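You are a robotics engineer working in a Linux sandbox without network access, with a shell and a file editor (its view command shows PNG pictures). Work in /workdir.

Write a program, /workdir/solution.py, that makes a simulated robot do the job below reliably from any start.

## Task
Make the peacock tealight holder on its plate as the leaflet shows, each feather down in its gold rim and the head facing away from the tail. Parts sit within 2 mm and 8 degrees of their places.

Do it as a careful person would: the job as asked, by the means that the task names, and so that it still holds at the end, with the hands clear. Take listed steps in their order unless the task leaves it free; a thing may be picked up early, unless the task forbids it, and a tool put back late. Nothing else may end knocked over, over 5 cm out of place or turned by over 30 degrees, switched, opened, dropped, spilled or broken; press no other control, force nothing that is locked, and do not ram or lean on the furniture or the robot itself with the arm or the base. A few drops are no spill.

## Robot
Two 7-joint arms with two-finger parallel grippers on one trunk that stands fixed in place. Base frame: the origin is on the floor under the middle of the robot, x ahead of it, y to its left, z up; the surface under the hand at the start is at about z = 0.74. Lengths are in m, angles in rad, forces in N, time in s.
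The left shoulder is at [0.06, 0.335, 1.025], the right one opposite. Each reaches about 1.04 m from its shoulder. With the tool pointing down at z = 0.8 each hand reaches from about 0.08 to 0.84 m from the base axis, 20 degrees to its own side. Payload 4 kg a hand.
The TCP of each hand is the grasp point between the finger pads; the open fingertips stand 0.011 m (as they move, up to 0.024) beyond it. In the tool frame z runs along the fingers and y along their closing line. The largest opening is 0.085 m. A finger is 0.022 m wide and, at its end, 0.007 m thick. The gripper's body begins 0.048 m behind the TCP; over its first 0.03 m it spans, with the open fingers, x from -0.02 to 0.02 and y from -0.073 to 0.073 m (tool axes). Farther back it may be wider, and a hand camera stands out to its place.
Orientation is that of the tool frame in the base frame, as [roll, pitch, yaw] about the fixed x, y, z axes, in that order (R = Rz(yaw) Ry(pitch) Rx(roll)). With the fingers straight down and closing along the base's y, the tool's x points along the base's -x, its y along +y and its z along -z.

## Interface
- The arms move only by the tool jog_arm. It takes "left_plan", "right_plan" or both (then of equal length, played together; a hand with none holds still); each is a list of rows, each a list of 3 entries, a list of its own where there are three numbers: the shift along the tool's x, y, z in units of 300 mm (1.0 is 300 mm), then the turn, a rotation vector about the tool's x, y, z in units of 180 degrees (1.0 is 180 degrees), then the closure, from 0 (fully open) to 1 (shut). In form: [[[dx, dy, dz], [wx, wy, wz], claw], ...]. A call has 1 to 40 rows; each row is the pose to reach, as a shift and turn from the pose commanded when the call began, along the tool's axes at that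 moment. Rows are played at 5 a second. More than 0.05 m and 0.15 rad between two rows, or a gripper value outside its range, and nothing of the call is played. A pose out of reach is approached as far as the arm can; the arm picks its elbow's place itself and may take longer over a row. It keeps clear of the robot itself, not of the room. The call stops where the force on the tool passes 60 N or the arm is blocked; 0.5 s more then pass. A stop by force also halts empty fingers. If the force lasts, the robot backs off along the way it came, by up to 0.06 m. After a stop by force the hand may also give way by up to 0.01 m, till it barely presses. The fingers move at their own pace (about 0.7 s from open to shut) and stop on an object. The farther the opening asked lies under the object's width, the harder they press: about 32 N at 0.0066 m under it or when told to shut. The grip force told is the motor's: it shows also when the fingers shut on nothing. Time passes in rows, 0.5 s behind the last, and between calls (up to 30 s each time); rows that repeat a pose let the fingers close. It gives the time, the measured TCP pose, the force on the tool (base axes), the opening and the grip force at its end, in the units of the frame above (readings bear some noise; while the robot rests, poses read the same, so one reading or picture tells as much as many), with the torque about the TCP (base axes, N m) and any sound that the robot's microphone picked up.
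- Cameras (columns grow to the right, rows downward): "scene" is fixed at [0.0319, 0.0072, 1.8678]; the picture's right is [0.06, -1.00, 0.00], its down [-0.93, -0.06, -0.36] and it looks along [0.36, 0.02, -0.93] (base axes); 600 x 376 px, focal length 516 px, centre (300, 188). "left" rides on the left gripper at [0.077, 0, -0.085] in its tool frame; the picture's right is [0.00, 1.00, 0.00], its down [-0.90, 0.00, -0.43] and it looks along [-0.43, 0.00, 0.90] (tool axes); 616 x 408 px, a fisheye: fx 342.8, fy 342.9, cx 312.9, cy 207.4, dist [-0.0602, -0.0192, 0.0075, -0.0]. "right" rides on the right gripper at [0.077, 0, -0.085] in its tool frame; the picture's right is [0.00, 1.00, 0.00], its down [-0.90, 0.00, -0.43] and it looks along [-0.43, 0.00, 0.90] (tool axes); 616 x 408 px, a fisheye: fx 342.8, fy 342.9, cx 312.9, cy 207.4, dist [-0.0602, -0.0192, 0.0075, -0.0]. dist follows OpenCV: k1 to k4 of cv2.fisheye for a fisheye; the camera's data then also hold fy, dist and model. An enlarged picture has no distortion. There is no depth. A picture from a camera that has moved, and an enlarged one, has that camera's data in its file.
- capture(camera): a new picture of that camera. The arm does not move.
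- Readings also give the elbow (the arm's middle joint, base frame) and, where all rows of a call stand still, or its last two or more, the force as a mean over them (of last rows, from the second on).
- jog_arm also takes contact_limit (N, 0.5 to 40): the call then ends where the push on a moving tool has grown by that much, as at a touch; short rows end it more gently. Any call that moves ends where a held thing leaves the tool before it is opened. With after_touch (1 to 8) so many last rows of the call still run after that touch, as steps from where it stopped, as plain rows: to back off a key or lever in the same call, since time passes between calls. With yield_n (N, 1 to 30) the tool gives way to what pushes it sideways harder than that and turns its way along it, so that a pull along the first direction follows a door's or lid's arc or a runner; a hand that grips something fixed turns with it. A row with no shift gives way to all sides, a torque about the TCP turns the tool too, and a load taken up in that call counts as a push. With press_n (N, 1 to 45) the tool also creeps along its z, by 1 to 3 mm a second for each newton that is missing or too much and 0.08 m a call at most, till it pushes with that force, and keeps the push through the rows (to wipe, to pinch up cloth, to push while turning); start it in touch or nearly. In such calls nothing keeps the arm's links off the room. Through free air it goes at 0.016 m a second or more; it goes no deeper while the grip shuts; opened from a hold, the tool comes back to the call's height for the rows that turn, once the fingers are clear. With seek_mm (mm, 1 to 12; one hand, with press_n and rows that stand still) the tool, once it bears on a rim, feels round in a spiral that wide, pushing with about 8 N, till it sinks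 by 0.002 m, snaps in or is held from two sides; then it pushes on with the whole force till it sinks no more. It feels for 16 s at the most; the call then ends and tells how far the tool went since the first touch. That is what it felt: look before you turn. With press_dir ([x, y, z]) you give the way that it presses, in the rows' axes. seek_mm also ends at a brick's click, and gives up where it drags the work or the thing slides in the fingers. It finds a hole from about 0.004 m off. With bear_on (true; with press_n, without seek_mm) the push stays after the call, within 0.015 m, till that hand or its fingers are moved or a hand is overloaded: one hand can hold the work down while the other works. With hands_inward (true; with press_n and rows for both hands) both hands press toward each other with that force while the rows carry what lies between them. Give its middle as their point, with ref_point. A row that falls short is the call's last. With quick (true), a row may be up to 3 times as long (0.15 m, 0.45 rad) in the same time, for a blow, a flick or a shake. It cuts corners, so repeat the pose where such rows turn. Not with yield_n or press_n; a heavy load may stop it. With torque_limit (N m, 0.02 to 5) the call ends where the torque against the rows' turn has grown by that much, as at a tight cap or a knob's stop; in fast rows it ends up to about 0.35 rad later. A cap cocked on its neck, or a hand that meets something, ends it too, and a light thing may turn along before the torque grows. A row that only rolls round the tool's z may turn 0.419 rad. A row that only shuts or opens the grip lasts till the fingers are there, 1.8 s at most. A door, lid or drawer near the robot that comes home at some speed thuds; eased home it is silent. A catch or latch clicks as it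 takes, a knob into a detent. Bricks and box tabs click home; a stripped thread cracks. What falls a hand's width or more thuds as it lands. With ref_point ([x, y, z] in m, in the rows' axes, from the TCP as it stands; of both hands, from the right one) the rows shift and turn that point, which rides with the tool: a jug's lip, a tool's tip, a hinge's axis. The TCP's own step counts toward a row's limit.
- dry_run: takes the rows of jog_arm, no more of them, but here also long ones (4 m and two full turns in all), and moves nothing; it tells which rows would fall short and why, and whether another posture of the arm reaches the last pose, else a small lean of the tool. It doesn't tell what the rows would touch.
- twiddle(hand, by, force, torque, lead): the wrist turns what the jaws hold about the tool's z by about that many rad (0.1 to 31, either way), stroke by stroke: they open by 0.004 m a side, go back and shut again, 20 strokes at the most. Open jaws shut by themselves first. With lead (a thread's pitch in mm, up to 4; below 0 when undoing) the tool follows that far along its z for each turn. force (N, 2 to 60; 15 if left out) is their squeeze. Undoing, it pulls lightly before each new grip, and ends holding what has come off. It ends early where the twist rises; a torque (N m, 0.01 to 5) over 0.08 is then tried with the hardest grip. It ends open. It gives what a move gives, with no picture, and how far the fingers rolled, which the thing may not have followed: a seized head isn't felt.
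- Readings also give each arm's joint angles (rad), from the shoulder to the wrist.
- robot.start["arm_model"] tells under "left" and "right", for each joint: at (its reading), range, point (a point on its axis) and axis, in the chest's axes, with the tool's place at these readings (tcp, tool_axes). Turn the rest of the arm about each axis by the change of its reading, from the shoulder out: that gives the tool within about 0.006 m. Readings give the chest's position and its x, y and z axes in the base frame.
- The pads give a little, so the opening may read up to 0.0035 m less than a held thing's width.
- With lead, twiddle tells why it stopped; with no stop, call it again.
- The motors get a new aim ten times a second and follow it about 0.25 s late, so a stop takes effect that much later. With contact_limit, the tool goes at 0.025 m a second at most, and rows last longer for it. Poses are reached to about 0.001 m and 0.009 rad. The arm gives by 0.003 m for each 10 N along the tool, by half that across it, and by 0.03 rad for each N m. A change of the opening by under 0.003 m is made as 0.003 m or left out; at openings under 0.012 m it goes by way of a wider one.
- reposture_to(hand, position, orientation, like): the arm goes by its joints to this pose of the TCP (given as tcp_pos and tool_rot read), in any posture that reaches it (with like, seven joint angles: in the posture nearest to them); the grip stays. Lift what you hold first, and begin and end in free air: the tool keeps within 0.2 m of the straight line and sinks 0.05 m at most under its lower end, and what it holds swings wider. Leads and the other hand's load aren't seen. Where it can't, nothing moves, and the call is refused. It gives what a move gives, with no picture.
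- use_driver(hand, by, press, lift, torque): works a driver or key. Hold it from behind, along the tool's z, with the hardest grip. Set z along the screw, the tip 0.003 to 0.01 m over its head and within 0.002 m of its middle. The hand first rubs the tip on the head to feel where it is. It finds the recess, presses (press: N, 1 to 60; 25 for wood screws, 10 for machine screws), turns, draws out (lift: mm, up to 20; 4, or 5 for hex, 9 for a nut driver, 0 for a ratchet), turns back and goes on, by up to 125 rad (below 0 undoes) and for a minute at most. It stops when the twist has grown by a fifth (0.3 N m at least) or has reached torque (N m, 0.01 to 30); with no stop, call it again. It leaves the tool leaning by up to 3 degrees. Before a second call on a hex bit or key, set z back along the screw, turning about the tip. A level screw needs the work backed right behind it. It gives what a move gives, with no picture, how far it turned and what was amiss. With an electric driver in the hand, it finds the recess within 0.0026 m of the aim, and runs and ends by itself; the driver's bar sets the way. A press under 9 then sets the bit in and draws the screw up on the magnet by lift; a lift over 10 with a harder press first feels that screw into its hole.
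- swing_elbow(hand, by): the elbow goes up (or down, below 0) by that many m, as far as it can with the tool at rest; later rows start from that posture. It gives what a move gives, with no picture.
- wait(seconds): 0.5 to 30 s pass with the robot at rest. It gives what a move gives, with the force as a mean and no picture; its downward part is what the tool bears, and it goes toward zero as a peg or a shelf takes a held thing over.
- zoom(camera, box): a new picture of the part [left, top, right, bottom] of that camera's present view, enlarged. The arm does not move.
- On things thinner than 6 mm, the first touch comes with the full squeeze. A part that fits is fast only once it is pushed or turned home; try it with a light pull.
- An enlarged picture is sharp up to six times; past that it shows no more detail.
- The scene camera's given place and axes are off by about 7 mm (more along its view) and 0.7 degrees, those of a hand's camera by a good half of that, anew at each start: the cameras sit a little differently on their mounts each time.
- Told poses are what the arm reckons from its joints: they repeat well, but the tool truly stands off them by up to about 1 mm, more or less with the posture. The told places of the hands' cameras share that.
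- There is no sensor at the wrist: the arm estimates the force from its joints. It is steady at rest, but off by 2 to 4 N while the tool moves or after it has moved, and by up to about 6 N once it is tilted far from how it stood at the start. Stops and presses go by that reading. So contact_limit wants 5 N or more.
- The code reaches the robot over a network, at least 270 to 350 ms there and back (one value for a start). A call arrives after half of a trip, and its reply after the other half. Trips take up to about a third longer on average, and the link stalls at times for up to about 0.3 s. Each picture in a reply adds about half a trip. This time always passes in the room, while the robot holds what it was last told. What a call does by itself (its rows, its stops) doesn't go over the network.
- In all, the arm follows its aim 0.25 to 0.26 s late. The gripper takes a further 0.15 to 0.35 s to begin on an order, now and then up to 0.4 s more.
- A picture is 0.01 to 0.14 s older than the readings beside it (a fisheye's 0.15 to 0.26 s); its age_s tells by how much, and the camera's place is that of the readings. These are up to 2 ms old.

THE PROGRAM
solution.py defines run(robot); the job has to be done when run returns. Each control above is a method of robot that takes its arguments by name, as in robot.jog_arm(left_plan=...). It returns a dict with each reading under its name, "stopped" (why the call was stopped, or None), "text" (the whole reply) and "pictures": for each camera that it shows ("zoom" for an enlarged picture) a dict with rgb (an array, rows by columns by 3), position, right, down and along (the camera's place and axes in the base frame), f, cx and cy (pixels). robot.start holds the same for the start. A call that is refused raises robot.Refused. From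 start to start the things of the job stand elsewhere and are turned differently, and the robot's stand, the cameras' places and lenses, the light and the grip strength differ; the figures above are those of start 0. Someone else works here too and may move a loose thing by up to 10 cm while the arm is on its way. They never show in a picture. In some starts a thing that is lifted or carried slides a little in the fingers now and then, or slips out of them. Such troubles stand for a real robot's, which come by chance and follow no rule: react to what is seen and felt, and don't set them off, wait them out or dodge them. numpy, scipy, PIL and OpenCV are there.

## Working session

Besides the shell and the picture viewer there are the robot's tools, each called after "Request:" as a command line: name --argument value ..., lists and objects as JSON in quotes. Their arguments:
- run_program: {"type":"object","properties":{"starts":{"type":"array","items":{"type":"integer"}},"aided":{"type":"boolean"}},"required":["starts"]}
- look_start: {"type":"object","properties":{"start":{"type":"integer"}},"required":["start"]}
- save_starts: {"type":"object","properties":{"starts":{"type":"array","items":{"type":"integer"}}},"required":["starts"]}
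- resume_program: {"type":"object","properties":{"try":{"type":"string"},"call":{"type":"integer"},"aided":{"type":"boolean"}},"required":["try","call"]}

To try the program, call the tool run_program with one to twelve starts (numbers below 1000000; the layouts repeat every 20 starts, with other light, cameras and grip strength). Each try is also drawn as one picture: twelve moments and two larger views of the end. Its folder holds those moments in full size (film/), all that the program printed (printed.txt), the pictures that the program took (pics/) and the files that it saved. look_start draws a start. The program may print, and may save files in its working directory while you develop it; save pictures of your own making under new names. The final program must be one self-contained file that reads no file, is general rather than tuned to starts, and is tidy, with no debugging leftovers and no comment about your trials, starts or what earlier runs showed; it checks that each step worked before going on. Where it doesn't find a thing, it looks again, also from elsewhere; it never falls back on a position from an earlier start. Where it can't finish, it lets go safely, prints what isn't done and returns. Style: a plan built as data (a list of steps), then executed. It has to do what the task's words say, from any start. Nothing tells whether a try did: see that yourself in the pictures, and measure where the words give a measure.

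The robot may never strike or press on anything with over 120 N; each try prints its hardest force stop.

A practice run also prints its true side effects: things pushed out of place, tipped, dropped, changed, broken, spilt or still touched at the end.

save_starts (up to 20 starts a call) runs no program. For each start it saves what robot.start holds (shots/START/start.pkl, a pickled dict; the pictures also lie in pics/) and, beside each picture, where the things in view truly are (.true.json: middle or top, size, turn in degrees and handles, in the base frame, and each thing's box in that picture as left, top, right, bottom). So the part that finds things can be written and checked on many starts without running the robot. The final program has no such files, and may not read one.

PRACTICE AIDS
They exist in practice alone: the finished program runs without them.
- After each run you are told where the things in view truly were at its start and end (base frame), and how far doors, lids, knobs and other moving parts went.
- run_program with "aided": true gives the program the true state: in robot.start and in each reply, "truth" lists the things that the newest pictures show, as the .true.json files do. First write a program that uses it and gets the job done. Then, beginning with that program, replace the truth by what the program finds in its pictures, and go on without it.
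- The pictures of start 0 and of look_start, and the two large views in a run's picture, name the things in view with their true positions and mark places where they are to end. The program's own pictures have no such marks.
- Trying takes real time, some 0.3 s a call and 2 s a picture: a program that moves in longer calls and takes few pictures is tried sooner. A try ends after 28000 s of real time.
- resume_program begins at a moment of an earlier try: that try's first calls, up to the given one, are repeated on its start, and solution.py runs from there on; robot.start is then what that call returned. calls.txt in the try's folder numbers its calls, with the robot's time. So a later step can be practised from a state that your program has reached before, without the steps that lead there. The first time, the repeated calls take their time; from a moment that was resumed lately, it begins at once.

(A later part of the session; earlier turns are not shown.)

```bash
cd /workdir && cat src/80_builder.py
```

```text
# ---------------------------------------------------------------- doing the work

LOOKOUT_HEIGHT = 1.09
PARKING = {"left": (0.33, 0.52), "right": (0.33, -0.58)}
LOOKOUTS = {"left": ((0.30, 0.33), (0.52, 0.33), (0.52, 0.06), (0.30, 0.06)),
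            "right": ((0.30, -0.44), (0.52, -0.44), (0.52, -0.18), (0.30, -0.18))}
TOUCH = 7.0             # N
SQUEEZE = 9 * MM        # how far under a part's width the fingers are told to close
ATTEMPTS = 16


class Builder:
    """Moves one arm at a time while the other is parked."""

    def __init__(self, robot):
        self.arms = [Arm(robot, side) for side in ("left", "right")]
        self.world = World()
        self.picks = defaultdict(list)  # slot -> the tool's poses at which a part was taken for it
        self.puzzles = []               # the arm and the spot of each close look that told nothing

    # ---- moving

    def travel(self, arm, goal):
        for other in self.arms:
            if other is not arm:
                self.park(other)
        self.arm = arm
        self.follow(arm, goal)

    def park(self, arm):
        x, y = PARKING[arm.side]
        goal = tool_down((x, max(y, arm.chain.wall + 0.08), LOOKOUT_HEIGHT), -np.sign(y) * np.pi / 2)
        if span(arm.aim[:3, 3] - goal[:3, 3]) > 0.01:
            self.follow(arm, goal)

    def follow(self, arm, goal):
        """Takes the arm to the pose; where that fails, the next try goes another way or to another pose."""
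        try:
            for T, joints in route(arm, goal, self.world.relief()):
                if not (arm.glide(T) if joints is None else arm.hop(T, joints)):
                    raise Trouble(f"the {arm.side} arm was stopped on its way: {arm.stopped or 'it fell short'}")
            arm.snags = 0
        except Trouble:
            self.check_load(arm)
            arm.snags += 1
            arm.chain.shunned += [joints for joints in [arm.chain.solve(goal)] if joints is not None]
            arm.raise_elbow()
            raise

    def by_turn(self):
        """The arms, the one at work first."""
        return sorted(self.arms, key=lambda arm: arm is not self.arm)

    # ---- getting to know the table

    def look_around(self):
        """Wide views of the whole table."""
        views = []
        for arm in self.by_turn():
            for x, y in LOOKOUTS[arm.side]:
                poses = (tool_down((x, y, LOOKOUT_HEIGHT), np.pi + swing) for swing in (0, 0.3, -0.3, 0.6, -0.6))
                lookout = next(filter(arm.chain.reaches, poses), None)
                if lookout is not None:
                    self.travel(arm, lookout)
                    arm.set_opening(FULL_OPENING)
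                    views.append(arm.look())
        return views

    def survey(self, views):
        """Finds the furniture, the plate and the loose things anew."""
        world = self.world
        world.find_furniture(views)
        for arm in self.arms:
            arm.chain.wall = moved(world.mat, (0, -MAT_HALF[1] - WALL_BEYOND_MAT, 0))[1]
        if not world.find_plate(views):
            raise Trouble("the plate was not found")
        world.things = [thing for thing in world.things if thing.pose is not None]
        for view in views:
            world.notice(view)

    def get_ready(self):
        """Surveys the table and calibrates both hand cameras."""
        world = self.world
        for arm in self.arms:
            arm.glide(raised(arm.aim, max(LOOKOUT_HEIGHT - arm.aim[2, 3], 0)))
        views = balanced(self.look_around(), WORK_AREA + UP * world.felt)
        world.find_furniture(views)
        views = balanced(views, moved(world.mat, FELT.points))
        self.survey(views)
        heights = {arm: self.calibrate(arm) for arm in self.by_turn()}
        world.plate[2, 3] = np.mean(list(heights.values()))
        world.table = world.plate[2, 3] - PLATE_THICKNESS - MAT_THICKNESS
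        for arm, height in heights.items():
            arm.lens.lift += world.plate[2, 3] - height
        world.find_furniture(views)
        for thing in [thing for thing in world.things if thing.kind is HEAD]:
            if thing in world.things:
                self.examine(thing)

    def calibrate(self, arm):
        """Calibrates an arm's camera on the plate; gives the height of the plate as that arm has it."""
        world, views = self.world, []
        middle = moved(world.plate, (0.025, 0, 0))
        for side, slant in ((2.0, 0.3), (np.pi, 0.15), (-2.0, 0.3)):
            for T in viewpoints(arm, middle, [(slant, 0.27), (slant, -0.27)], 0.28, world.relief(), side) or []:
                self.travel(arm, T)
                views.append(arm.look(middle, 0.15))
        if len(views) < 4:
            raise Trouble(f"the {arm.side} arm cannot look at the plate")
        plate, misfit = calibrate(arm.lens, views, arm.look(arm.aim[:3, 3], 0.085), world.plate)
        if misfit > 6:
            raise Trouble("the views of the plate do not agree")
        world.plate = raised(plate, world.plate[2, 3] - plate[2, 3])
        return plate[2, 3]

    def track_plate(self, views, reach=5 * MM, unseen=False, covered=()):
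        """Brings the plate's pose up to date; says whether it is about where it was, or unseen if too little of it shows.

        Several views are each corrected to where the plate's edges in them say that they were taken from.
        """
        world, load = self.world, self.arm.load

        def hidden(view):
            held = [moved(view.tool @ load.pose, piece) for piece in load.kind.pieces] if load else []
            return view.gripper() | view.cover([*held, *covered, *world.seated_bodies()], 0.6 * MM / view.cell)

        give = (reach, reach, 2 * MM if len(views) > 1 else 1e-5, 1e-4, 1e-4, reach / 0.7)
        fits = {view: align(PLATE_EDGES, "shine", [view], world.plate, reach, give, hidden, exact=False) for view in views}
        fits = {view: fit for view, fit in fits.items() if fit.expected >= 25}
        if not fits:
            return unseen
        if sum(fit.expected * (fit.support - 0.55) for fit in fits.values()) <= 0:
            return False
        best = max(fits.values(), key=lambda fit: fit.expected * fit.support).pose
        world.plate = raised(best, world.plate[2, 3] - best[2, 3])
        for view, fit in fits.items():
            error = world.plate @ inv(fit.pose if fit.support > 0.55 else best)
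            view.told, view.tool = error @ view.told, error @ view.tool
        return True

    def refind_plate(self, arm):
        """Looks for a plate that has been moved, from above its last place."""
        world = self.world
        for side in (np.pi, np.pi / 2, -np.pi / 2):
            poses = viewpoints(arm, moved(world.plate, (0.025, 0, 0)), [(0.15, 0)], 0.33, world.relief(), side)
            if not poses:
                continue
            self.travel(arm, poses[0])
            wide = arm.look()
            if world.find_plate([wide]) and self.track_plate([arm.look(moved(world.plate, (0.025, 0, 0)), 0.15)], 10 * MM):
                world.things = [thing for thing in world.things if not world.on_plate(thing.place)]
                return
        raise Trouble("the plate was lost from sight")

    def look_closely(self, point, radius, slants=((0.48, 0.26), (0.12, -0.26)), side=None):
        """Views of a spot from two angles, taken by whichever arm can get there.

        Where such views have told nothing, the next are from another side, and then by the other arm.
        """
        relief, distance = self.world.relief(), max(0.21, 0.13 + 1.4 * radius)
        puzzled = [arm for arm, spot in self.puzzles if span((point - spot)[:2]) < 0.025]
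        if puzzled and side is None:
            side = heading(self.arm.aim[:3, 0]) + 2.1
        options = product(((0.0,), (0.3, -0.3, 0.6, -0.6)), self.by_turn())
        for tilts, arm in sorted(options, key=lambda option: puzzled.count(option[1]) // 2):
            poses = viewpoints(arm, point, slants, distance, relief, side, tilts)
            if poses:
                views = []
                for T in poses:
                    self.travel(arm, T)
                    arm.set_opening(FULL_OPENING)
                    views.append(arm.look(point, radius))
                return views
        raise Trouble("a spot cannot be looked at")

    def note_look(self, point, telling):
        if telling:
            self.puzzles = [(arm, spot) for arm, spot in self.puzzles if span((point - spot)[:2]) > 0.025]
        else:
            self.puzzles.append((self.arm, point))

    # ---- finding parts

    def examine(self, thing):
        """Looks closely at a loose thing; gives what is there, with its pose, or None."""
        world, kind = self.world, thing.kind
        views = self.look_closely(thing.place, kind.radius + (0.04 if thing.pose is None else 0.025))
        found = kind.colour in PLATE_COLOURS and world.on_plate(thing.place) and single_out(world, views, thing)
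        found = found or identify(world, views, thing)
        if thing.pose is not None:
            fit = fit_part(world, kind, views, thing.pose, 3 * MM)
            place = moved(fit.pose, kind.middle)
            outdone = found and span(found.place - place) < 6 * MM and found.support > fit.support + 0.05
            if fit.support > 0.85 * thing.support and not outdone:
                found = Thing(kind, place, fit.pose, support=fit.support)
        world.forget(thing)
        world.notice(self.arm.look())
        self.note_look(thing.place, found)
        if found is None:
            return None
        world.add(found)
        if found.kind.form == "feather":
            T = face_up(found, views)
            if T is None:
                side = heading(found.pose[:3, 2])
                T = face_up(found, self.look_closely(found.place, 0.04, [(0.6, 0)], side))
            if T is None:
                raise Trouble("the side with the gem could not be told")
            found.pose = T
        elif found.kind.is_ring and found.pose[2, 2] < 0:
            found.pose = turned_over(found.kind, found.pose)
        found.pose = levelled(world, found, views)
        return found

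    def find(self, slot):
        """A part for the slot, freshly looked at; it may turn out to be seated already."""
        world, kind = self.world, slot.kind
        for _ in range(2):
            for _ in range(8):
                options = [thing for thing in world.things
                           if thing.kind is kind or thing.pose is None and thing.kind.colour == kind.colour]
                if not options:
                    break
                best = min(options, key=lambda thing: (
                    thing.kind is not kind, not self.is_at(slot, thing), not world.on_plate(thing.place), thing.failures,
                    thing.pose is None and thing.sightings < 2, span(thing.place - self.arm.aim[:3, 3])))
                found = self.is_at(slot, best) and self.inspect(slot, best) or self.examine(best)
                if found and found.kind is kind:
                    found.failures = best.failures
                    return found
            self.search(kind)
        raise Trouble(f"no {kind.name} was found")

    def search(self, kind):
        """Looks over the whole table and the plate for a part that has got lost."""
        world = self.world
        self.survey(self.look_around())
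        self.refind_plate(self.arm)
        world.notice(self.arm.look())
        if kind.colour in PLATE_COLOURS:
            for spot in moved(world.plate, circle(0.05, 15 * MM, n=4)):
                if all(thing.kind is not kind or thing.sightings < 2 and thing.pose is None for thing in world.things):
                    self.examine(Thing(kind, spot))

    def is_at(self, slot, thing):
        return span((thing.place - moved(self.seat(slot), slot.kind.middle))[:2]) < 0.8 * slot.kind.radius

    def examine_neighbours(self, thing):
        for other in list(self.world.things):
            close = span((other.place - thing.place)[:2]) < thing.kind.radius + other.kind.radius + 25 * MM
            if close and other.pose is None and other.kind in PARTS and other in self.world.things:
                found = self.examine(other)
                if found and span(found.place - thing.place) < 3 * MM:      # only a second sighting of the same part
                    self.world.add(thing)

    # ---- picking up

    def seat(self, slot):
        """Where the slot's part belongs, in the base frame."""
        holder = self.world.seated.get(slot.holder, np.eye(4))
        return self.world.plate @ shift(*holder[:2, 3] / 2) @ slot.seat

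    def slot_for(self, kind):
        """The next slot that takes this kind of part."""
        return min((slot for slot in PLAN if slot.kind is kind), key=lambda slot: slot in self.world.seated)

    def target(self, slot):
        """Where the hand has to bring the slot's part."""
        return raised(self.seat(slot), slot.drop)

    def choose_grasp(self, thing, slot, ignoring=()):
        """An arm and a grasp, if possible one that also seats the part; twice None if there is none."""
        relief, seat, options = self.world.relief(thing, *ignoring), self.target(slot), []
        tried = [tool[:3, 2] for tool in self.picks[slot] if span((tool[:3, 3] - thing.place)[:2]) < 0.035]
        hooked = thing.kind.is_ring and span((thing.place - self.world.plate[:3, 3])[:2]) < thing.kind.radius
        holds = BANGLE_WALL if hooked else thing.kind.holds     # squeezed as a whole, it would clamp the post
        seating, moving = grasps(thing, holds, seat, relief, tried)
        for candidates in (seating[:60], moving):
            for grasp, arm in product(candidates, self.arms):
                if options and grasp.cost > options[0][2].cost + 1:
                    break
                if not can_pick(arm, thing, grasp, relief):
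                    continue
                tools = [thing.pose @ grasp.tool]
                if grasp.seats:
                    tools.append(seating_pose(arm, Load(thing.kind, grasp, inv(grasp.settled)), seat, relief))
                if tools[-1] is not None:
                    wrist = [arm.joints[6]] + [arm.chain.solve(T)[6] for T in tools]
                    options.append((grasp.cost + 0.1 * np.abs(np.diff(wrist)).sum() + 0.5 * (arm is not self.arm), arm, grasp))
            if options:
                return min(options, key=lambda option: option[0])[1:]
        return None, None

    def clear_seat(self, slot, thing):
        """Lays aside a loose part that keeps the hand from seating this one; says whether anything seemed to."""
        world, seat = self.world, self.seat(slot)[:3, 3]
        near = [other for other in world.things if other is not thing and other.kind in PARTS
                and span((other.place - seat)[:2]) < 0.08 + other.kind.radius
                and world.body_of(other)[:, 2].max() > world.plate[2, 3] + RIM_TOP]
        grasp = near and self.choose_grasp(thing, slot, ignoring=near)[1]
        if not (grasp and grasp.seats):
            return False
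        other = self.examine(min(near, key=lambda other: span((other.place - seat)[:2]) - other.kind.radius))
        if other:
            self.move_aside(other, *self.choose_grasp(other, self.slot_for(other.kind)))
        return True

    def move_aside(self, thing, arm, grasp):
        if grasp is None:
            self.drag(thing)
        else:
            self.pick(arm, thing, grasp)
            self.lay_down(arm)

    def drag(self, thing):
        """Draws a feather that the fingers cannot get round into the open, with their tips on top of it."""
        for arm in self.by_turn():
            poses = thing.kind.form == "feather" and dragging_poses(arm, thing, self.world)
            if poses:
                self.travel(arm, raised(poses[0], 0.02))
                arm.set_opening(DRAG_OPENING)
                arm.glide(raised(poses[0], -5 * MM), pace=1.5 * MM, contact_limit=5.0)
                way = (poses[1] - poses[0])[:3, 3]
                arm.glide(shift(*way) @ arm.aim, pace=2 * MM, press_n=5.0, press_dir=(-arm.aim[2, :3]).tolist())
                arm.glide(raised(arm.aim, 0.03), pace=0.01)
                thing.place, thing.pose = thing.place + 0.7 * way, None
                return
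        raise Trouble(f"no grasp was found for the {thing.kind.name}")

    def topple(self, thing):
        """Pushes a feather that lies on its flank over, gem up; says whether there was room for that."""
        for arm in self.by_turn():
            poses = toppling_poses(arm, thing, self.world)
            if poses:
                self.travel(arm, raised(poses[0], 0.025))
                arm.set_opening(DRAG_OPENING)
                if arm.glide(poses[0], pace=4 * MM, rest=1, contact_limit=TOUCH):
                    arm.glide(poses[1], pace=2 * MM, contact_limit=TOUCH)
                arm.glide(raised(arm.aim, 0.03), pace=0.01)
                thing.place, thing.pose = thing.place + 0.6 * (poses[1] - poses[0])[:3, 3], None
                return True
        return False

    def nudge(self, thing):
        """Presses down a bangle that has caught on the post's edge."""
        for arm in self.by_turn():
            poses = nudging_poses(arm, thing, self.world.plate, self.world.relief(thing))
            if poses:
                self.travel(arm, raised(poses[0], 0.02))
                arm.set_opening(DRAG_OPENING)
                arm.glide(poses[0], pace=3 * MM, contact_limit=TOUCH)
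                if not arm.glide(poses[1], pace=1 * MM, rest=1, contact_limit=TOUCH):
                    arm.glide(shift(*poses[1][:2, 3] - arm.aim[:2, 3]) @ arm.aim, pace=1 * MM, rest=3, press_n=5.0)
                arm.glide(raised(arm.aim, 0.03), pace=0.01)
                return
        raise Trouble(f"the {thing.kind.name} on the post cannot be reached")

    def pick(self, arm, thing, grasp):
        world, kind, width = self.world, thing.kind, grasp.hold.width
        back = standoff(kind, grasp)
        self.travel(arm, backed(thing.pose @ grasp.tool, back))
        arm.set_opening(width + 2 * grasp.gap)
        fit = fit_part(world, kind, [arm.look(thing.place, kind.radius + 0.015)], thing.pose, 5 * MM, give=SLIDING)
        if fit.support < min(CONVINCING, thing.support / 2):
            raise Trouble(f"the {kind.name} is no longer where it was")
        tool = fit.pose @ grasp.tool
        arm.glide(backed(tool, back - 12 * MM))
        reached = arm.glide(tool, pace=3 * MM, contact_limit=TOUCH)
        if reached:
            arm.set_opening(max(width - SQUEEZE, 1.5 * MM))
            if arm.stopped:
                arm.settle()
        if not reached or not (arm.gripping and arm.opening < width + 3.5 * MM):
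            arm.set_opening(width + 2 * grasp.gap)
            arm.glide(backed(arm.aim, back))
            raise Trouble(f"the fingers did not close on the {kind.name}")
        missed = inv(arm.tcp) @ fit.pose @ grasp.tool
        held = shift(missed[0, 3], 0, missed[2, 3]) @ inv(grasp.settled)
        arm.load = Load(kind, grasp, held, held)
        world.forget(thing)
        if grasp.seats:
            seen = measure_load(arm.load, arm.look(thing.place, 0.06), search=True)
            if seen.support > CERTAIN:
                arm.load.pose = arm.load.taken = seen.pose
        below = world.relief().gap(moved(fit.pose, kind.body), WIDE)
        way = UP + fit.pose[:3, 2] * kind.is_ring       # a leaning bangle is drawn away from what it leans on
        arm.glide(shift(*way / way[2] * (22 * MM - min(below, 0))) @ arm.aim, pace=0.01)
        self.check_load(arm)

    def check_load(self, arm):
        """Makes sure that the hand still holds its part; if not, notes where that fell."""
        load = arm.load
        if load and (arm.stopped or not arm.gripping):
            arm.settle()
        if load and not arm.gripping:
            arm.load = None
            place = moved(arm.tcp @ load.pose, load.kind.middle)
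            self.world.things.append(Thing(load.kind, np.r_[place[:2], self.world.ground(place) + 7 * MM], sightings=2))
            raise Trouble(f"the {load.kind.name} slipped out of the fingers")

    def watch_load(self, arm, slot):
        """Takes a picture round the held part and measures how it sits in the fingers."""
        load = arm.load
        view = arm.look(moved(arm.aim @ load.pose, load.kind.middle), 0.06)
        seen = measure_load(load, view, 0.0 if slot.drop else self.world.plate[2, 3] + slot.entry + 1.5 * MM)
        slid = moved(seen.pose, load.kind.middle) - moved(load.taken, load.kind.middle)
        if seen.support < CONVINCING or abs(slid[0]) > 1 * MM:
            arm.glide(raised(arm.aim, 0.015), pace=0.005)
            self.check_load(arm)
            raise Trouble(f"the {load.kind.name} has moved in the fingers")
        load.pose = seen.pose
        return view

    # ---- putting down

    def line_up(self, arm, slot, height):
        """Brings the held part to a height over its seat; says whether the plate was seen where it should be."""
        for n, tolerance in enumerate(np.array([0.3, 0.45, 0.55, 0.65, 0.75]) * MM):
            view = self.watch_load(arm, slot)
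            if not self.track_plate([view], (2.5 if n else 5) * MM, unseen=n > 0):
                return False
            part, seat = view.tool @ arm.load.pose, self.target(slot)
            if slot.kind.form == "round":
                seat = pose(upright(part)[:3, :3], seat[:3, 3])
            goal = raised(seat, height)
            off = untwist(inv(goal) @ part)
            if span(off[:2]) < tolerance and abs(off[2]) < 1.5 * MM and span(off[3:]) < 1.5 * DEG:
                break
            arm.glide(goal @ inv(part) @ arm.aim, pace=0.01, rest=1)
            self.check_load(arm)
        return True

    def insert(self, arm, slot):
        """Lowers the held part into its seat; says whether it got there."""
        world, depth = self.world, slot.entry - slot.seat[2, 3] - slot.drop
        for _ in range(4):
            tool = seating_pose(arm, arm.load, self.target(slot), world.relief(), -0.5 * MM)
            if tool is None:
                return False
            self.travel(arm, raised(tool, depth + 25 * MM))
            if not self.line_up(arm, slot, depth + 3 * MM):
                arm.glide(raised(arm.aim, 0.04))
                self.refind_plate(arm)
                continue
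            height = (arm.tcp @ arm.load.pose)[2, 3] - self.target(slot)[2, 3]
            arm.glide(raised(arm.aim, -height - 0.3 * MM), pace=1.2 * MM, contact_limit=TOUCH)
            self.check_load(arm)
            if (arm.tcp @ arm.load.pose)[2, 3] - self.target(slot)[2, 3] < max(1.5 * MM, depth - 6 * MM):
                return True
            arm.glide(raised(arm.aim, 0.02), pace=0.005)
        return False

    def let_go(self, arm):
        """Opens the fingers a little and draws them clear; gives the part as a loose thing."""
        load, arm.load = arm.load, None
        T = arm.tcp @ load.pose
        if load.kind.is_ring:
            arm.set_opening(load.grasp.hold.width - 2 * MM, rest=4)     # it springs back round before it falls
        arm.set_opening(load.grasp.hold.width + 2 * load.kind.gaps[-1])
        level = angle_between(T[:3, 2], UP) < 15 * DEG
        if not level:
            arm.glide(drawn_aside(arm.aim), pace=0.004)
        arm.glide(backed(arm.aim, standoff(load.kind, load.grasp)), pace=0.01)
        thing = Thing(load.kind, moved(T, load.kind.middle), T if level else None, sightings=2)
        self.world.things.append(thing)
        return thing

    def lay_down(self, arm):
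        """Lays the held part on the felt, as nearly upright as the hand can, where an arm can take it on."""
        world, kind = self.world, arm.load.kind
        seat = self.seat(self.slot_for(kind))

        def reaches(other, point):
            return any(other.chain.reaches(tool_down(point + 0.03 * UP, side)) for side in (2.0, -2.0))

        spots = free_spots(world, kind, seat[:3, 3])
        placers = [other for other in self.arms if reaches(other, seat[:3, 3])] or self.arms
        handy = [spot for spot in spots if any(reaches(other, spot) for other in placers)]
        tool = laying_pose(arm, handy[:8], world.relief())
        if tool is None:
            tool = laying_pose(arm, spots, world.relief())
        if tool is None:
            raise Trouble(f"no place was found to lay the {kind.name} down")
        self.travel(arm, raised(tool, 0.03))
        arm.glide(raised(tool, 8 * MM), pace=0.005, contact_limit=TOUCH)
        arm.glide(tool, pace=1.5 * MM, contact_limit=TOUCH)
        self.check_load(arm)
        self.let_go(arm)

    # ---- checking

    def inspect(self, slot, thing=None):
        """Looks at the slot; gives the part that is there, if any, and notes it as seated or as loose."""
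        world, kind = self.world, slot.kind
        world.seated.pop(slot, None)
        for _ in range(2):
            views = self.look_closely(moved(self.seat(slot), kind.middle), 0.065)
            if self.track_plate(views, covered=[moved(self.seat(slot), kind.body)]):
                break
            self.refind_plate(self.arm)
        fit = fit_seated(world, slot, views, self.seat(slot))
        found = Thing(kind, moved(fit.pose, kind.middle), fit.pose, support=fit.support)
        if fit.support > CONVINCING and kind.form == "feather":
            found.pose = face_up(found, views)
        telling = fit.support > CONVINCING and found.pose is not None
        self.note_look(self.seat(slot)[:3, 3], telling)
        if not telling:
            return None
        world.forget(thing)
        world.add(found)
        if slot.holds(inv(world.plate) @ found.pose):
            world.forget(found)
            world.seated[slot] = inv(world.plate) @ found.pose
        return found

    def review(self):
        """Checks that everything seated so far, and not covered by a later part, is still in its place."""
        world = self.world
        self.refind_plate(self.arm)
        views = self.look_closely(moved(world.plate, (0.025, 0, 0.01)), 0.14, ((0.4, 0.2), (0.2, -0.2)))
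        self.track_plate(views)
        for slot in list(world.seated):
            covered = any(span((other.seat - slot.seat)[:2, 3]) < 1 * MM and other.seat[2, 3] > slot.seat[2, 3]
                          for other in world.seated)
            if not covered:
                fit = fit_seated(world, slot, views, world.plate @ world.seated[slot])
                if fit.support < CONVINCING or not slot.holds(inv(world.plate) @ fit.pose):
                    self.inspect(slot)

    # ---- one step

    def attempt(self, slot):
        """Takes a part and seats it, or does what makes that possible in the next attempt."""
        thing = self.find(slot)
        if slot in self.world.seated:
            return
        self.examine_neighbours(thing)
        thing.failures += 1
        tilt = angle_between(thing.pose[:3, 2], UP) / DEG
        if slot.kind.is_ring and self.is_at(slot, thing) and tilt < 30 and thing.failures % 4:
            self.nudge(thing)
            return
        if slot.kind.form == "feather" and 75 < tilt < 105 and thing.failures % 2 and self.topple(thing):
            return
        arm, grasp = self.choose_grasp(thing, slot)
        seats = grasp is not None and grasp.seats
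        if not seats and self.clear_seat(slot, thing):
            return
        if grasp is not None:
            self.picks[slot].append(thing.pose @ grasp.tool)
        if not seats:
            self.move_aside(thing, arm, grasp)
            return
        self.pick(arm, thing, grasp)
        if self.insert(arm, slot):
            self.inspect(slot, self.let_go(arm))
        else:
            self.lay_down(arm)
            self.refind_plate(arm)
            self.world.notice(arm.look())

    def free_hands(self):
        """Puts down whatever a hand still holds."""
        for arm in self.arms:
            try:
                self.check_load(arm)
                if arm.load:
                    self.lay_down(arm)
            except Trouble:
                if arm.load:
                    drop = self.world.relief().gap(moved(arm.tcp, arm.extent()), NEAR)
                    arm.glide(raised(arm.aim, -drop), pace=0.004, contact_limit=TOUCH)
                    self.let_go(arm)
```

```bash
cd /workdir && cat src/60_grasp.py && cat dev/x_ring.py
```

```text
# ---------------------------------------------------------------- grasps

DRAG_OPENING = 3 * MM
LEANS = np.array([50, 43, 35, 20, 0]) * DEG     # how far the tool may lean to lay a part down, the best first


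@dataclass
class Grasp:
    hold: Hold
    tool: np.ndarray        # the tool's pose in the part's frame
    settled: np.ndarray     # the same once the fingers have squared the part up
    gap: float              # between each open pad and the part
    cost: float
    seats: bool             # whether it is meant to seat the part, or only to move it


@dataclass
class Load:
    """What a hand holds."""
    kind: Kind
    grasp: Grasp
    pose: np.ndarray        # in the tool frame, as last seen
    taken: np.ndarray = None    # the same, as the fingers closed

    def clearance(self, relief, tool):
        return clearance(relief, tool, self.grasp.hold.width, self.kind.gaps[-1])


def clearance(relief, tool, width, gap):
    """How far the hand, with the fingers anywhere between open and closed, stays clear of things."""
    return min(relief.gap(moved(tool, finger_points(width, gap)), NEAR),
               relief.gap(moved(tool, hand_points(width + 2 * gap)), WIDE) - 2 * MM)


def standoff(kind, grasp):
    """How far the tool draws back from a grasp to be clear of the part."""
    return fingertip(grasp.hold.width) - moved(inv(grasp.tool), kind.body)[:, 2].min() + 18 * MM


def laid(held, limit):
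    """The tool's turn that has its part as nearly upright as a lean within the limit allows."""
    back = unit(np.cross(held[:3, 2], -UP)) * max(lean(held) - limit, 0)
    return pose(spin(back) @ held[:3, :3])


def pinches(kind, hold, frame):
    """Where the tool, turned as the frame, may stand on the hold without snagging, and over how many mm its pads bear there."""
    tips = lattice(np.arange(-6, 7, 3), (0,), np.arange(-8, 12.1, 1)) * MM
    line, body = (moved(inv(frame), points) - tips[:, None] for points in (hold.line, kind.body))
    bearing = ((np.abs(line[..., 0]) < PAD_HALF_WIDTH - 2 * MM) & (line[..., 2] < -0.4 * MM)).sum(1)
    x, y, z = np.abs(body[..., 0]), np.abs(body[..., 1]) - hold.width / 2, body[..., 2]
    snags = (x < 13 * MM) & (z < 0) & (1.5 * MM < y) & (y < 25 * MM)
    snags |= (x < 22 * MM) & ((z < -36 * MM) & (y > -4 * MM) | (z < -43 * MM - fingertip(hold.width)))
    usable = np.isfinite(looseness(bearing)) & ~snags.any(1)
    return tips[usable] - (0, 0, fingertip(hold.width)), bearing[usable]


def looseness(bearing):
    """What it costs to have the pads bear over only so many mm."""
    return np.where(bearing >= 4, 1.5 * np.maximum(6 - bearing, 0) - 0.3 * np.minimum(bearing, 9), np.inf)


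def tightness(gaps, least, ample):
    """What it costs to pass things so closely."""
    return np.where(gaps > least, 2 * np.maximum(ample - gaps, 0) / MM, np.inf)


def grasps(thing, holds, seat, relief, tried):
    """The grasps on a thing where it lies, cheapest first: those that can seat it, and those that can move it.

    A grasp costs more from a direction that has been tried on it more than once.
    """
    kind, seating, moving = thing.kind, [], []
    for hold, side, pitch in product(holds, (1, -1), swings(10)):
        y = side * hold.axis
        z = spin(y * pitch) @ unit(hold.line[0] - hold.line[-1])
        frame = pose(np.c_[np.cross(y, z), y, z], hold.line.mean(0))
        if lean(thing.pose @ frame) > 66 * DEG:
            continue
        places, bearing = pinches(kind, hold, frame)
        if not len(places):
            continue
        costs = (hold.cost + hold.fussy * abs(pitch) / DEG + np.abs(places[:, 0]) / (4 * MM)
                 + lean(thing.pose @ frame) / (30 * DEG))
        fingers = finger_points(hold.width, kind.gaps[-1]) + places[:, None]
        up = laid(frame, LEANS[0])[2, :3]
        fall = (moved(inv(frame), kind.body) @ up).min() - (fingers @ up).min(1)
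        toppling = max(lean(frame) - 45 * DEG, 0) / (2 * DEG) + tightness(-fall, -np.inf, 1 * MM)
        uses = [(moving, lean(frame) / (30 * DEG) + toppling)]
        glancing = angle_between(moved(frame, CAMERA[:3, 3] - UP * 0.02), UP)
        if holds is kind.holds and lean(frame) < 52 * DEG and glancing < 62 * DEG:
            gaps = relief.gap(moved(seat @ frame, fingers), NEAR)
            uses.append((seating, (lean(frame) + max(glancing - 40 * DEG, 0)) / (8 * DEG) + tightness(gaps, 0.9 * MM, 1.5 * MM)))
        for (narrowing, gap), roll in product(enumerate(kind.gaps), np.array([0, 12, -12]) * DEG):
            rolled = frame @ turn("x", roll)
            gaps = relief.gap(moved(thing.pose @ rolled, finger_points(hold.width, gap) + places[:, None]), NEAR)
            repeats = sum(angle_between((thing.pose @ rolled)[:3, 2], way) < 7 * DEG for way in tried)
            picking = (costs + 3 * narrowing + abs(roll) / (4 * DEG) + 3 * max(repeats - 1, 0)
                       + tightness(gaps, 0.8 * MM, 2.5 * MM) + looseness(bearing - abs(roll) * hold.width / 2 / MM))
            for found, extra in uses:
                best = (picking + extra).argmin()
                if np.isfinite(picking[best] + extra[best]):
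                    place = shift(*places[best])
                    found.append(Grasp(hold, rolled @ place, frame @ place, gap, picking[best] + extra[best], found is seating))
    return [sorted(found, key=lambda grasp: grasp.cost) for found in (seating, moving)]


def can_pick(arm, thing, grasp, relief):
    tool, back = thing.pose @ grasp.tool, standoff(thing.kind, grasp)
    return (all(clearance(relief, backed(tool, part), grasp.hold.width, grasp.gap) > 0.5 * MM for part in np.linspace(0, back, 5))
            and all(map(arm.chain.reaches, (tool, backed(tool, back), raised(tool, 0.03)))))


def tips_on(tool, point):
    """The tool, turned as it is, with the lowest of its closed fingertips on the point."""
    tips = moved(tool, finger_points(DRAG_OPENING, 0))
    return shift(*point - tips[tips[:, 2] < tips[:, 2].min() + 1 * MM].mean(0)) @ tool


def dragging_poses(arm, thing, world):
    """The tool's poses on top of a hemmed-in or distant part, before and after drawing it into the open; or None."""
    relief, body = world.relief(thing), moved(thing.pose, thing.kind.body)
    top = np.r_[thing.place[:2], body[:, 2].max()]
    home = unit((arm.chain.shoulder - top) * (1, 1, 0))
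    across = thing.pose[:3, 2] * (1, 1, 0)      # on its flank it does not slide, but a short way across tips it over
    ways = circle(0.025 - 0.007 * span(across), n=16)

    def is_free(way):
        return (all(relief.gap(body + way * share, 0) > -2.5 * MM for share in (0.25, 0.5, 0.75, 1))
                and moved(inv(world.mat), thing.place + way)[0] > -MAT_HALF[0] - TABLE_BEFORE_MAT + 12 * MM)

    def merit(way):
        room = sum(relief.gap(body + way, margin) > -2.5 * MM for margin in np.arange(2, 26, 2) * MM)
        return room + unit(way) @ home * (span(top - arm.chain.shoulder) > 0.7) + 20 * abs(unit(way) @ across)

    for slant, way in product((0, 20 * DEG, 35 * DEG), sorted(filter(is_free, ways), key=merit, reverse=True)):
        turns = [pose(spin(np.cross(UP, home) * slant)) @ tool_down(top, heading(arm.aim[:3, 0]) + swing) for swing in swings(15)]
        tools = (tips_on(turned, top + way * share) for share in (0, 0.15, 0.3) for turned in turns)
        options = ([tool, shift(*way) @ tool, raised(tool, 0.02)] for tool in tools)
        poses = handiest(arm, (poses for poses in options
                               if all(clearance(relief, T, DRAG_OPENING, 0) > 2.5 * MM for T in poses)))
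        if poses:
            return poses[:2]
    return None


def toppling_poses(arm, thing, world):
    """The tool's poses before and after pushing a feather from its flank onto its back; None without level felt to fall on."""
    relief, body = world.relief(thing), moved(thing.pose, thing.kind.body)
    way, height = unit(-thing.pose[:3, 2] * (1, 1, 0)), np.ptp(thing.kind.body[:, 1])
    if (any(world.ground(thing.place + way * far) != world.felt for far in (-10 * MM, height + 15 * MM))
            or any(relief.gap(body + way * height * share, 0) < -2.5 * MM for share in (0.25, 0.5, 0.75, 1))):
        return None
    face = np.r_[moved(thing.pose, 2 * thing.kind.middle * UP)[:2], world.felt + height - 3 * MM + fingertip(DRAG_OPENING)]
    ends = [face + way * (far - DRAG_OPENING / 2 - PAD_THICKNESS) for far in (-3 * MM, height / 2 + 6 * MM)]
    options = ([tool_down(end, heading(way) + side) for end in ends] for side in (np.pi / 2, -np.pi / 2))
    return handiest(arm, (poses for poses in options if all(clearance(relief, T, DRAG_OPENING, 0) > 0.5 * MM for T in poses)))


def nudging_poses(arm, thing, plate, relief):
    """The tool's poses over the high side of a bangle that has caught on the post, and after pressing that side down."""
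    top = moved(thing.pose, thing.kind.body)[:, 2].max() + 1 * MM
    high = unit(-thing.pose[:3, 2] * (1, 1, 0))
    ends = (np.r_[thing.place[:2], top] + 27 * MM * high, plate[:3, 3] + UP * (POST_TOP + 1.5 * MM) + 30 * MM * high)
    options = ([tool_down(end + UP * fingertip(DRAG_OPENING), heading(high) + swing) for end in ends] for swing in swings(45))
    return handiest(arm, (poses for poses in options if all(clearance(relief, T, DRAG_OPENING, 0) > 0 for T in poses)))


def seating_pose(arm, load, seat, relief, least=0.5 * MM):
    """A clear pose of the tool that has its load in the seat, or None; round parts may be turned any way."""
    turns = [0.0]
    if load.kind.form == "round":
        turns = heading(arm.aim[:3, 0]) - heading((seat @ inv(load.pose))[:3, 0]) + swings(15)
    tools = (seat @ turn("z", angle) @ inv(load.pose) for angle in turns)
    poses = handiest(arm, ([tool, raised(tool, 0.06)] for tool in tools if load.clearance(relief, tool) > least))
    return poses[0] if poses else None


def free_spots(world, kind, near):
    """Spots on the felt with room for a part and the hand, the best first."""
    relief, inset = world.relief(), MAT_HALF - kind.radius - 12 * MM
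    spots = moved(world.mat, lattice(*[np.arange(-half, half, 0.01) for half in inset], (0,)))
    room = sum((relief.gap(spots[:, None], kind.radius + margin) > -1 * MM) for margin in np.array([2, 8, 14, 20, 30, 40]) * MM)
    edge = (inset - np.abs(moved(inv(world.mat), spots)[:, :2])).min(1)
    costs = np.linalg.norm(spots - near, axis=1) - 0.07 * room - 3 * np.minimum(edge, 0.04)
    chosen = []
    for spot in spots[room > 0][np.argsort(costs[room > 0])]:
        if all(span(spot - other) > 0.05 for other in chosen):
            chosen.append(spot)
    return chosen


def drawn_aside(tool):
    """The tool moved level toward where it leans, from under a part that it has let go."""
    return pose(None, unit(-tool[:3, 2] * (1, 1, 0)) * 0.022) @ tool


def laying_pose(arm, spots, relief):
    """A clear pose of the tool that has its load on one of the spots, as nearly upright as can be; or None."""
    load, held = arm.load, inv(arm.load.pose)
    fingers = finger_points(load.grasp.hold.width, load.kind.gaps[-1])
    for limit, spot in product(dict.fromkeys(np.minimum(LEANS, lean(held))), spots):
        leaning = laid(held, limit)
        part = moved(leaning @ load.pose, load.kind.body)
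        lowest = min(part[:, 2].min(), moved(leaning, fingers)[:, 2].min() - 0.7 * MM)
        leaning = shift(*-part.mean(0)[:2], -lowest) @ leaning
        tools = (shift(*spot) @ turn("z", angle) @ leaning
                 for angle in heading(arm.aim[:3, 0]) - heading(leaning[:3, 0]) + swings(30))
        options = ([tool, drawn_aside(tool), raised(tool, 0.04)] for tool in tools)
        poses = handiest(arm, (poses for poses in options if all(load.clearance(relief, T) > 0.5 * MM for T in poses)))
        if poses:
            return poses[0]
    return None



def execute(b, plan):
    world = b.world
    rings = []
    for t in [t for t in world.things if t.kind.is_ring]:
        if t in world.things:
            t = b.examine(t)
            if t and t.kind.is_ring: rings.append(t)
    rings = [t for t in rings if angle_between(t.pose[:3,2], UP) < 2*DEG] or rings
    stats = defaultdict(list)
    for thing in rings[:2]:
        kind = thing.kind
        arm, grasp = b.choose_grasp(thing, b.slot_for(kind))
        width, back = grasp.hold.width, standoff(kind, grasp)
        b.travel(arm, backed(thing.pose @ grasp.tool, back))
        for trial in range(NV * REPS // len(rings[:2])):
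            v = trial % NV
            arm.set_opening(width + 2 * grasp.gap)
            fit = fit_part(world, kind, [arm.look(thing.place, kind.radius + 0.015)], thing.pose, 5 * MM, give=SLIDING)
            if fit.support < 0.45: say('lost'); break
            thing.pose, thing.place = fit.pose, moved(fit.pose, kind.middle)
            R = grasp.tool
            tool = pose(None, fit.pose[:3,3]) @ pose(rings0(thing)) @ turn('z', ((trial // NV) % 5 - 2) * 7 * DEG) @ R
            arm.glide(backed(tool, back - 12 * MM))
            arm.glide(tool, pace=3 * MM, contact_limit=TOUCH)
            notes = []
            def rec(tag):
                r = LOG[-1][2]
                notes.append(f"{tag}{'!' if arm.stopped else ''} {arm.opening*1000:.1f}/{arm.squeeze:.1f} z{(arm.tcp-tool)[2,3]*1000:.1f} f{r[arm.side+'_wrist_force'][2]:.0f}")
            rec('at')
            close(arm, v, width, rec)
            if arm.stopped: arm.settle(); rec('settle')
            missed = inv(arm.tcp) @ tool; held = shift(missed[0, 3], 0, missed[2, 3]) @ inv(R)
            arm.glide(raised(arm.aim, 22 * MM), pace=0.01); rec('lift')
            if arm.stopped or not arm.gripping: arm.settle(); rec('settle')
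            ok = arm.gripping
            if ok:
                view = arm.look(moved(arm.aim @ inv(R), kind.middle), 0.06)
                seen = measure_load(Load(kind, grasp, held, held), view)
                notes.append(f's{seen.support:.2f} {moved(seen.pose, kind.middle)*1000}')
                notes.append(truth(moved(view.tool @ inv(R), kind.middle), view.tool)[17:])
                arm.glide(raised(tool, 4*MM), pace=5*MM)
                arm.set_opening(width - 2 * MM, rest=2)
            arm.set_opening(width + 2 * grasp.gap)
            arm.glide(backed(tool, back), pace=0.02)
            stats[v].append(('.' if not any('!' in n for n in notes) else 'c') if ok else 'X')
            say('TRIAL', v, ok, ' | '.join(notes))
    for v in sorted(stats): print(v, ''.join(stats[v]))
_R0 = {}
def rings0(thing): return _R0.setdefault(thing, thing.pose[:3,:3].copy())
def closure(o): return float(np.clip(1 - o / FULL_OPENING, 0, 1))
def close(arm, v, width, rec):
    up, sq = ((0, 13), (1.2, 13), (1.2, 16), (2.2, 16), (1.5, 20))[v]
    arm.glide(raised(arm.aim, up*MM)); arm.set_opening(width - sq*MM)
    rec('shut')
NV, REPS = 5, 12
```

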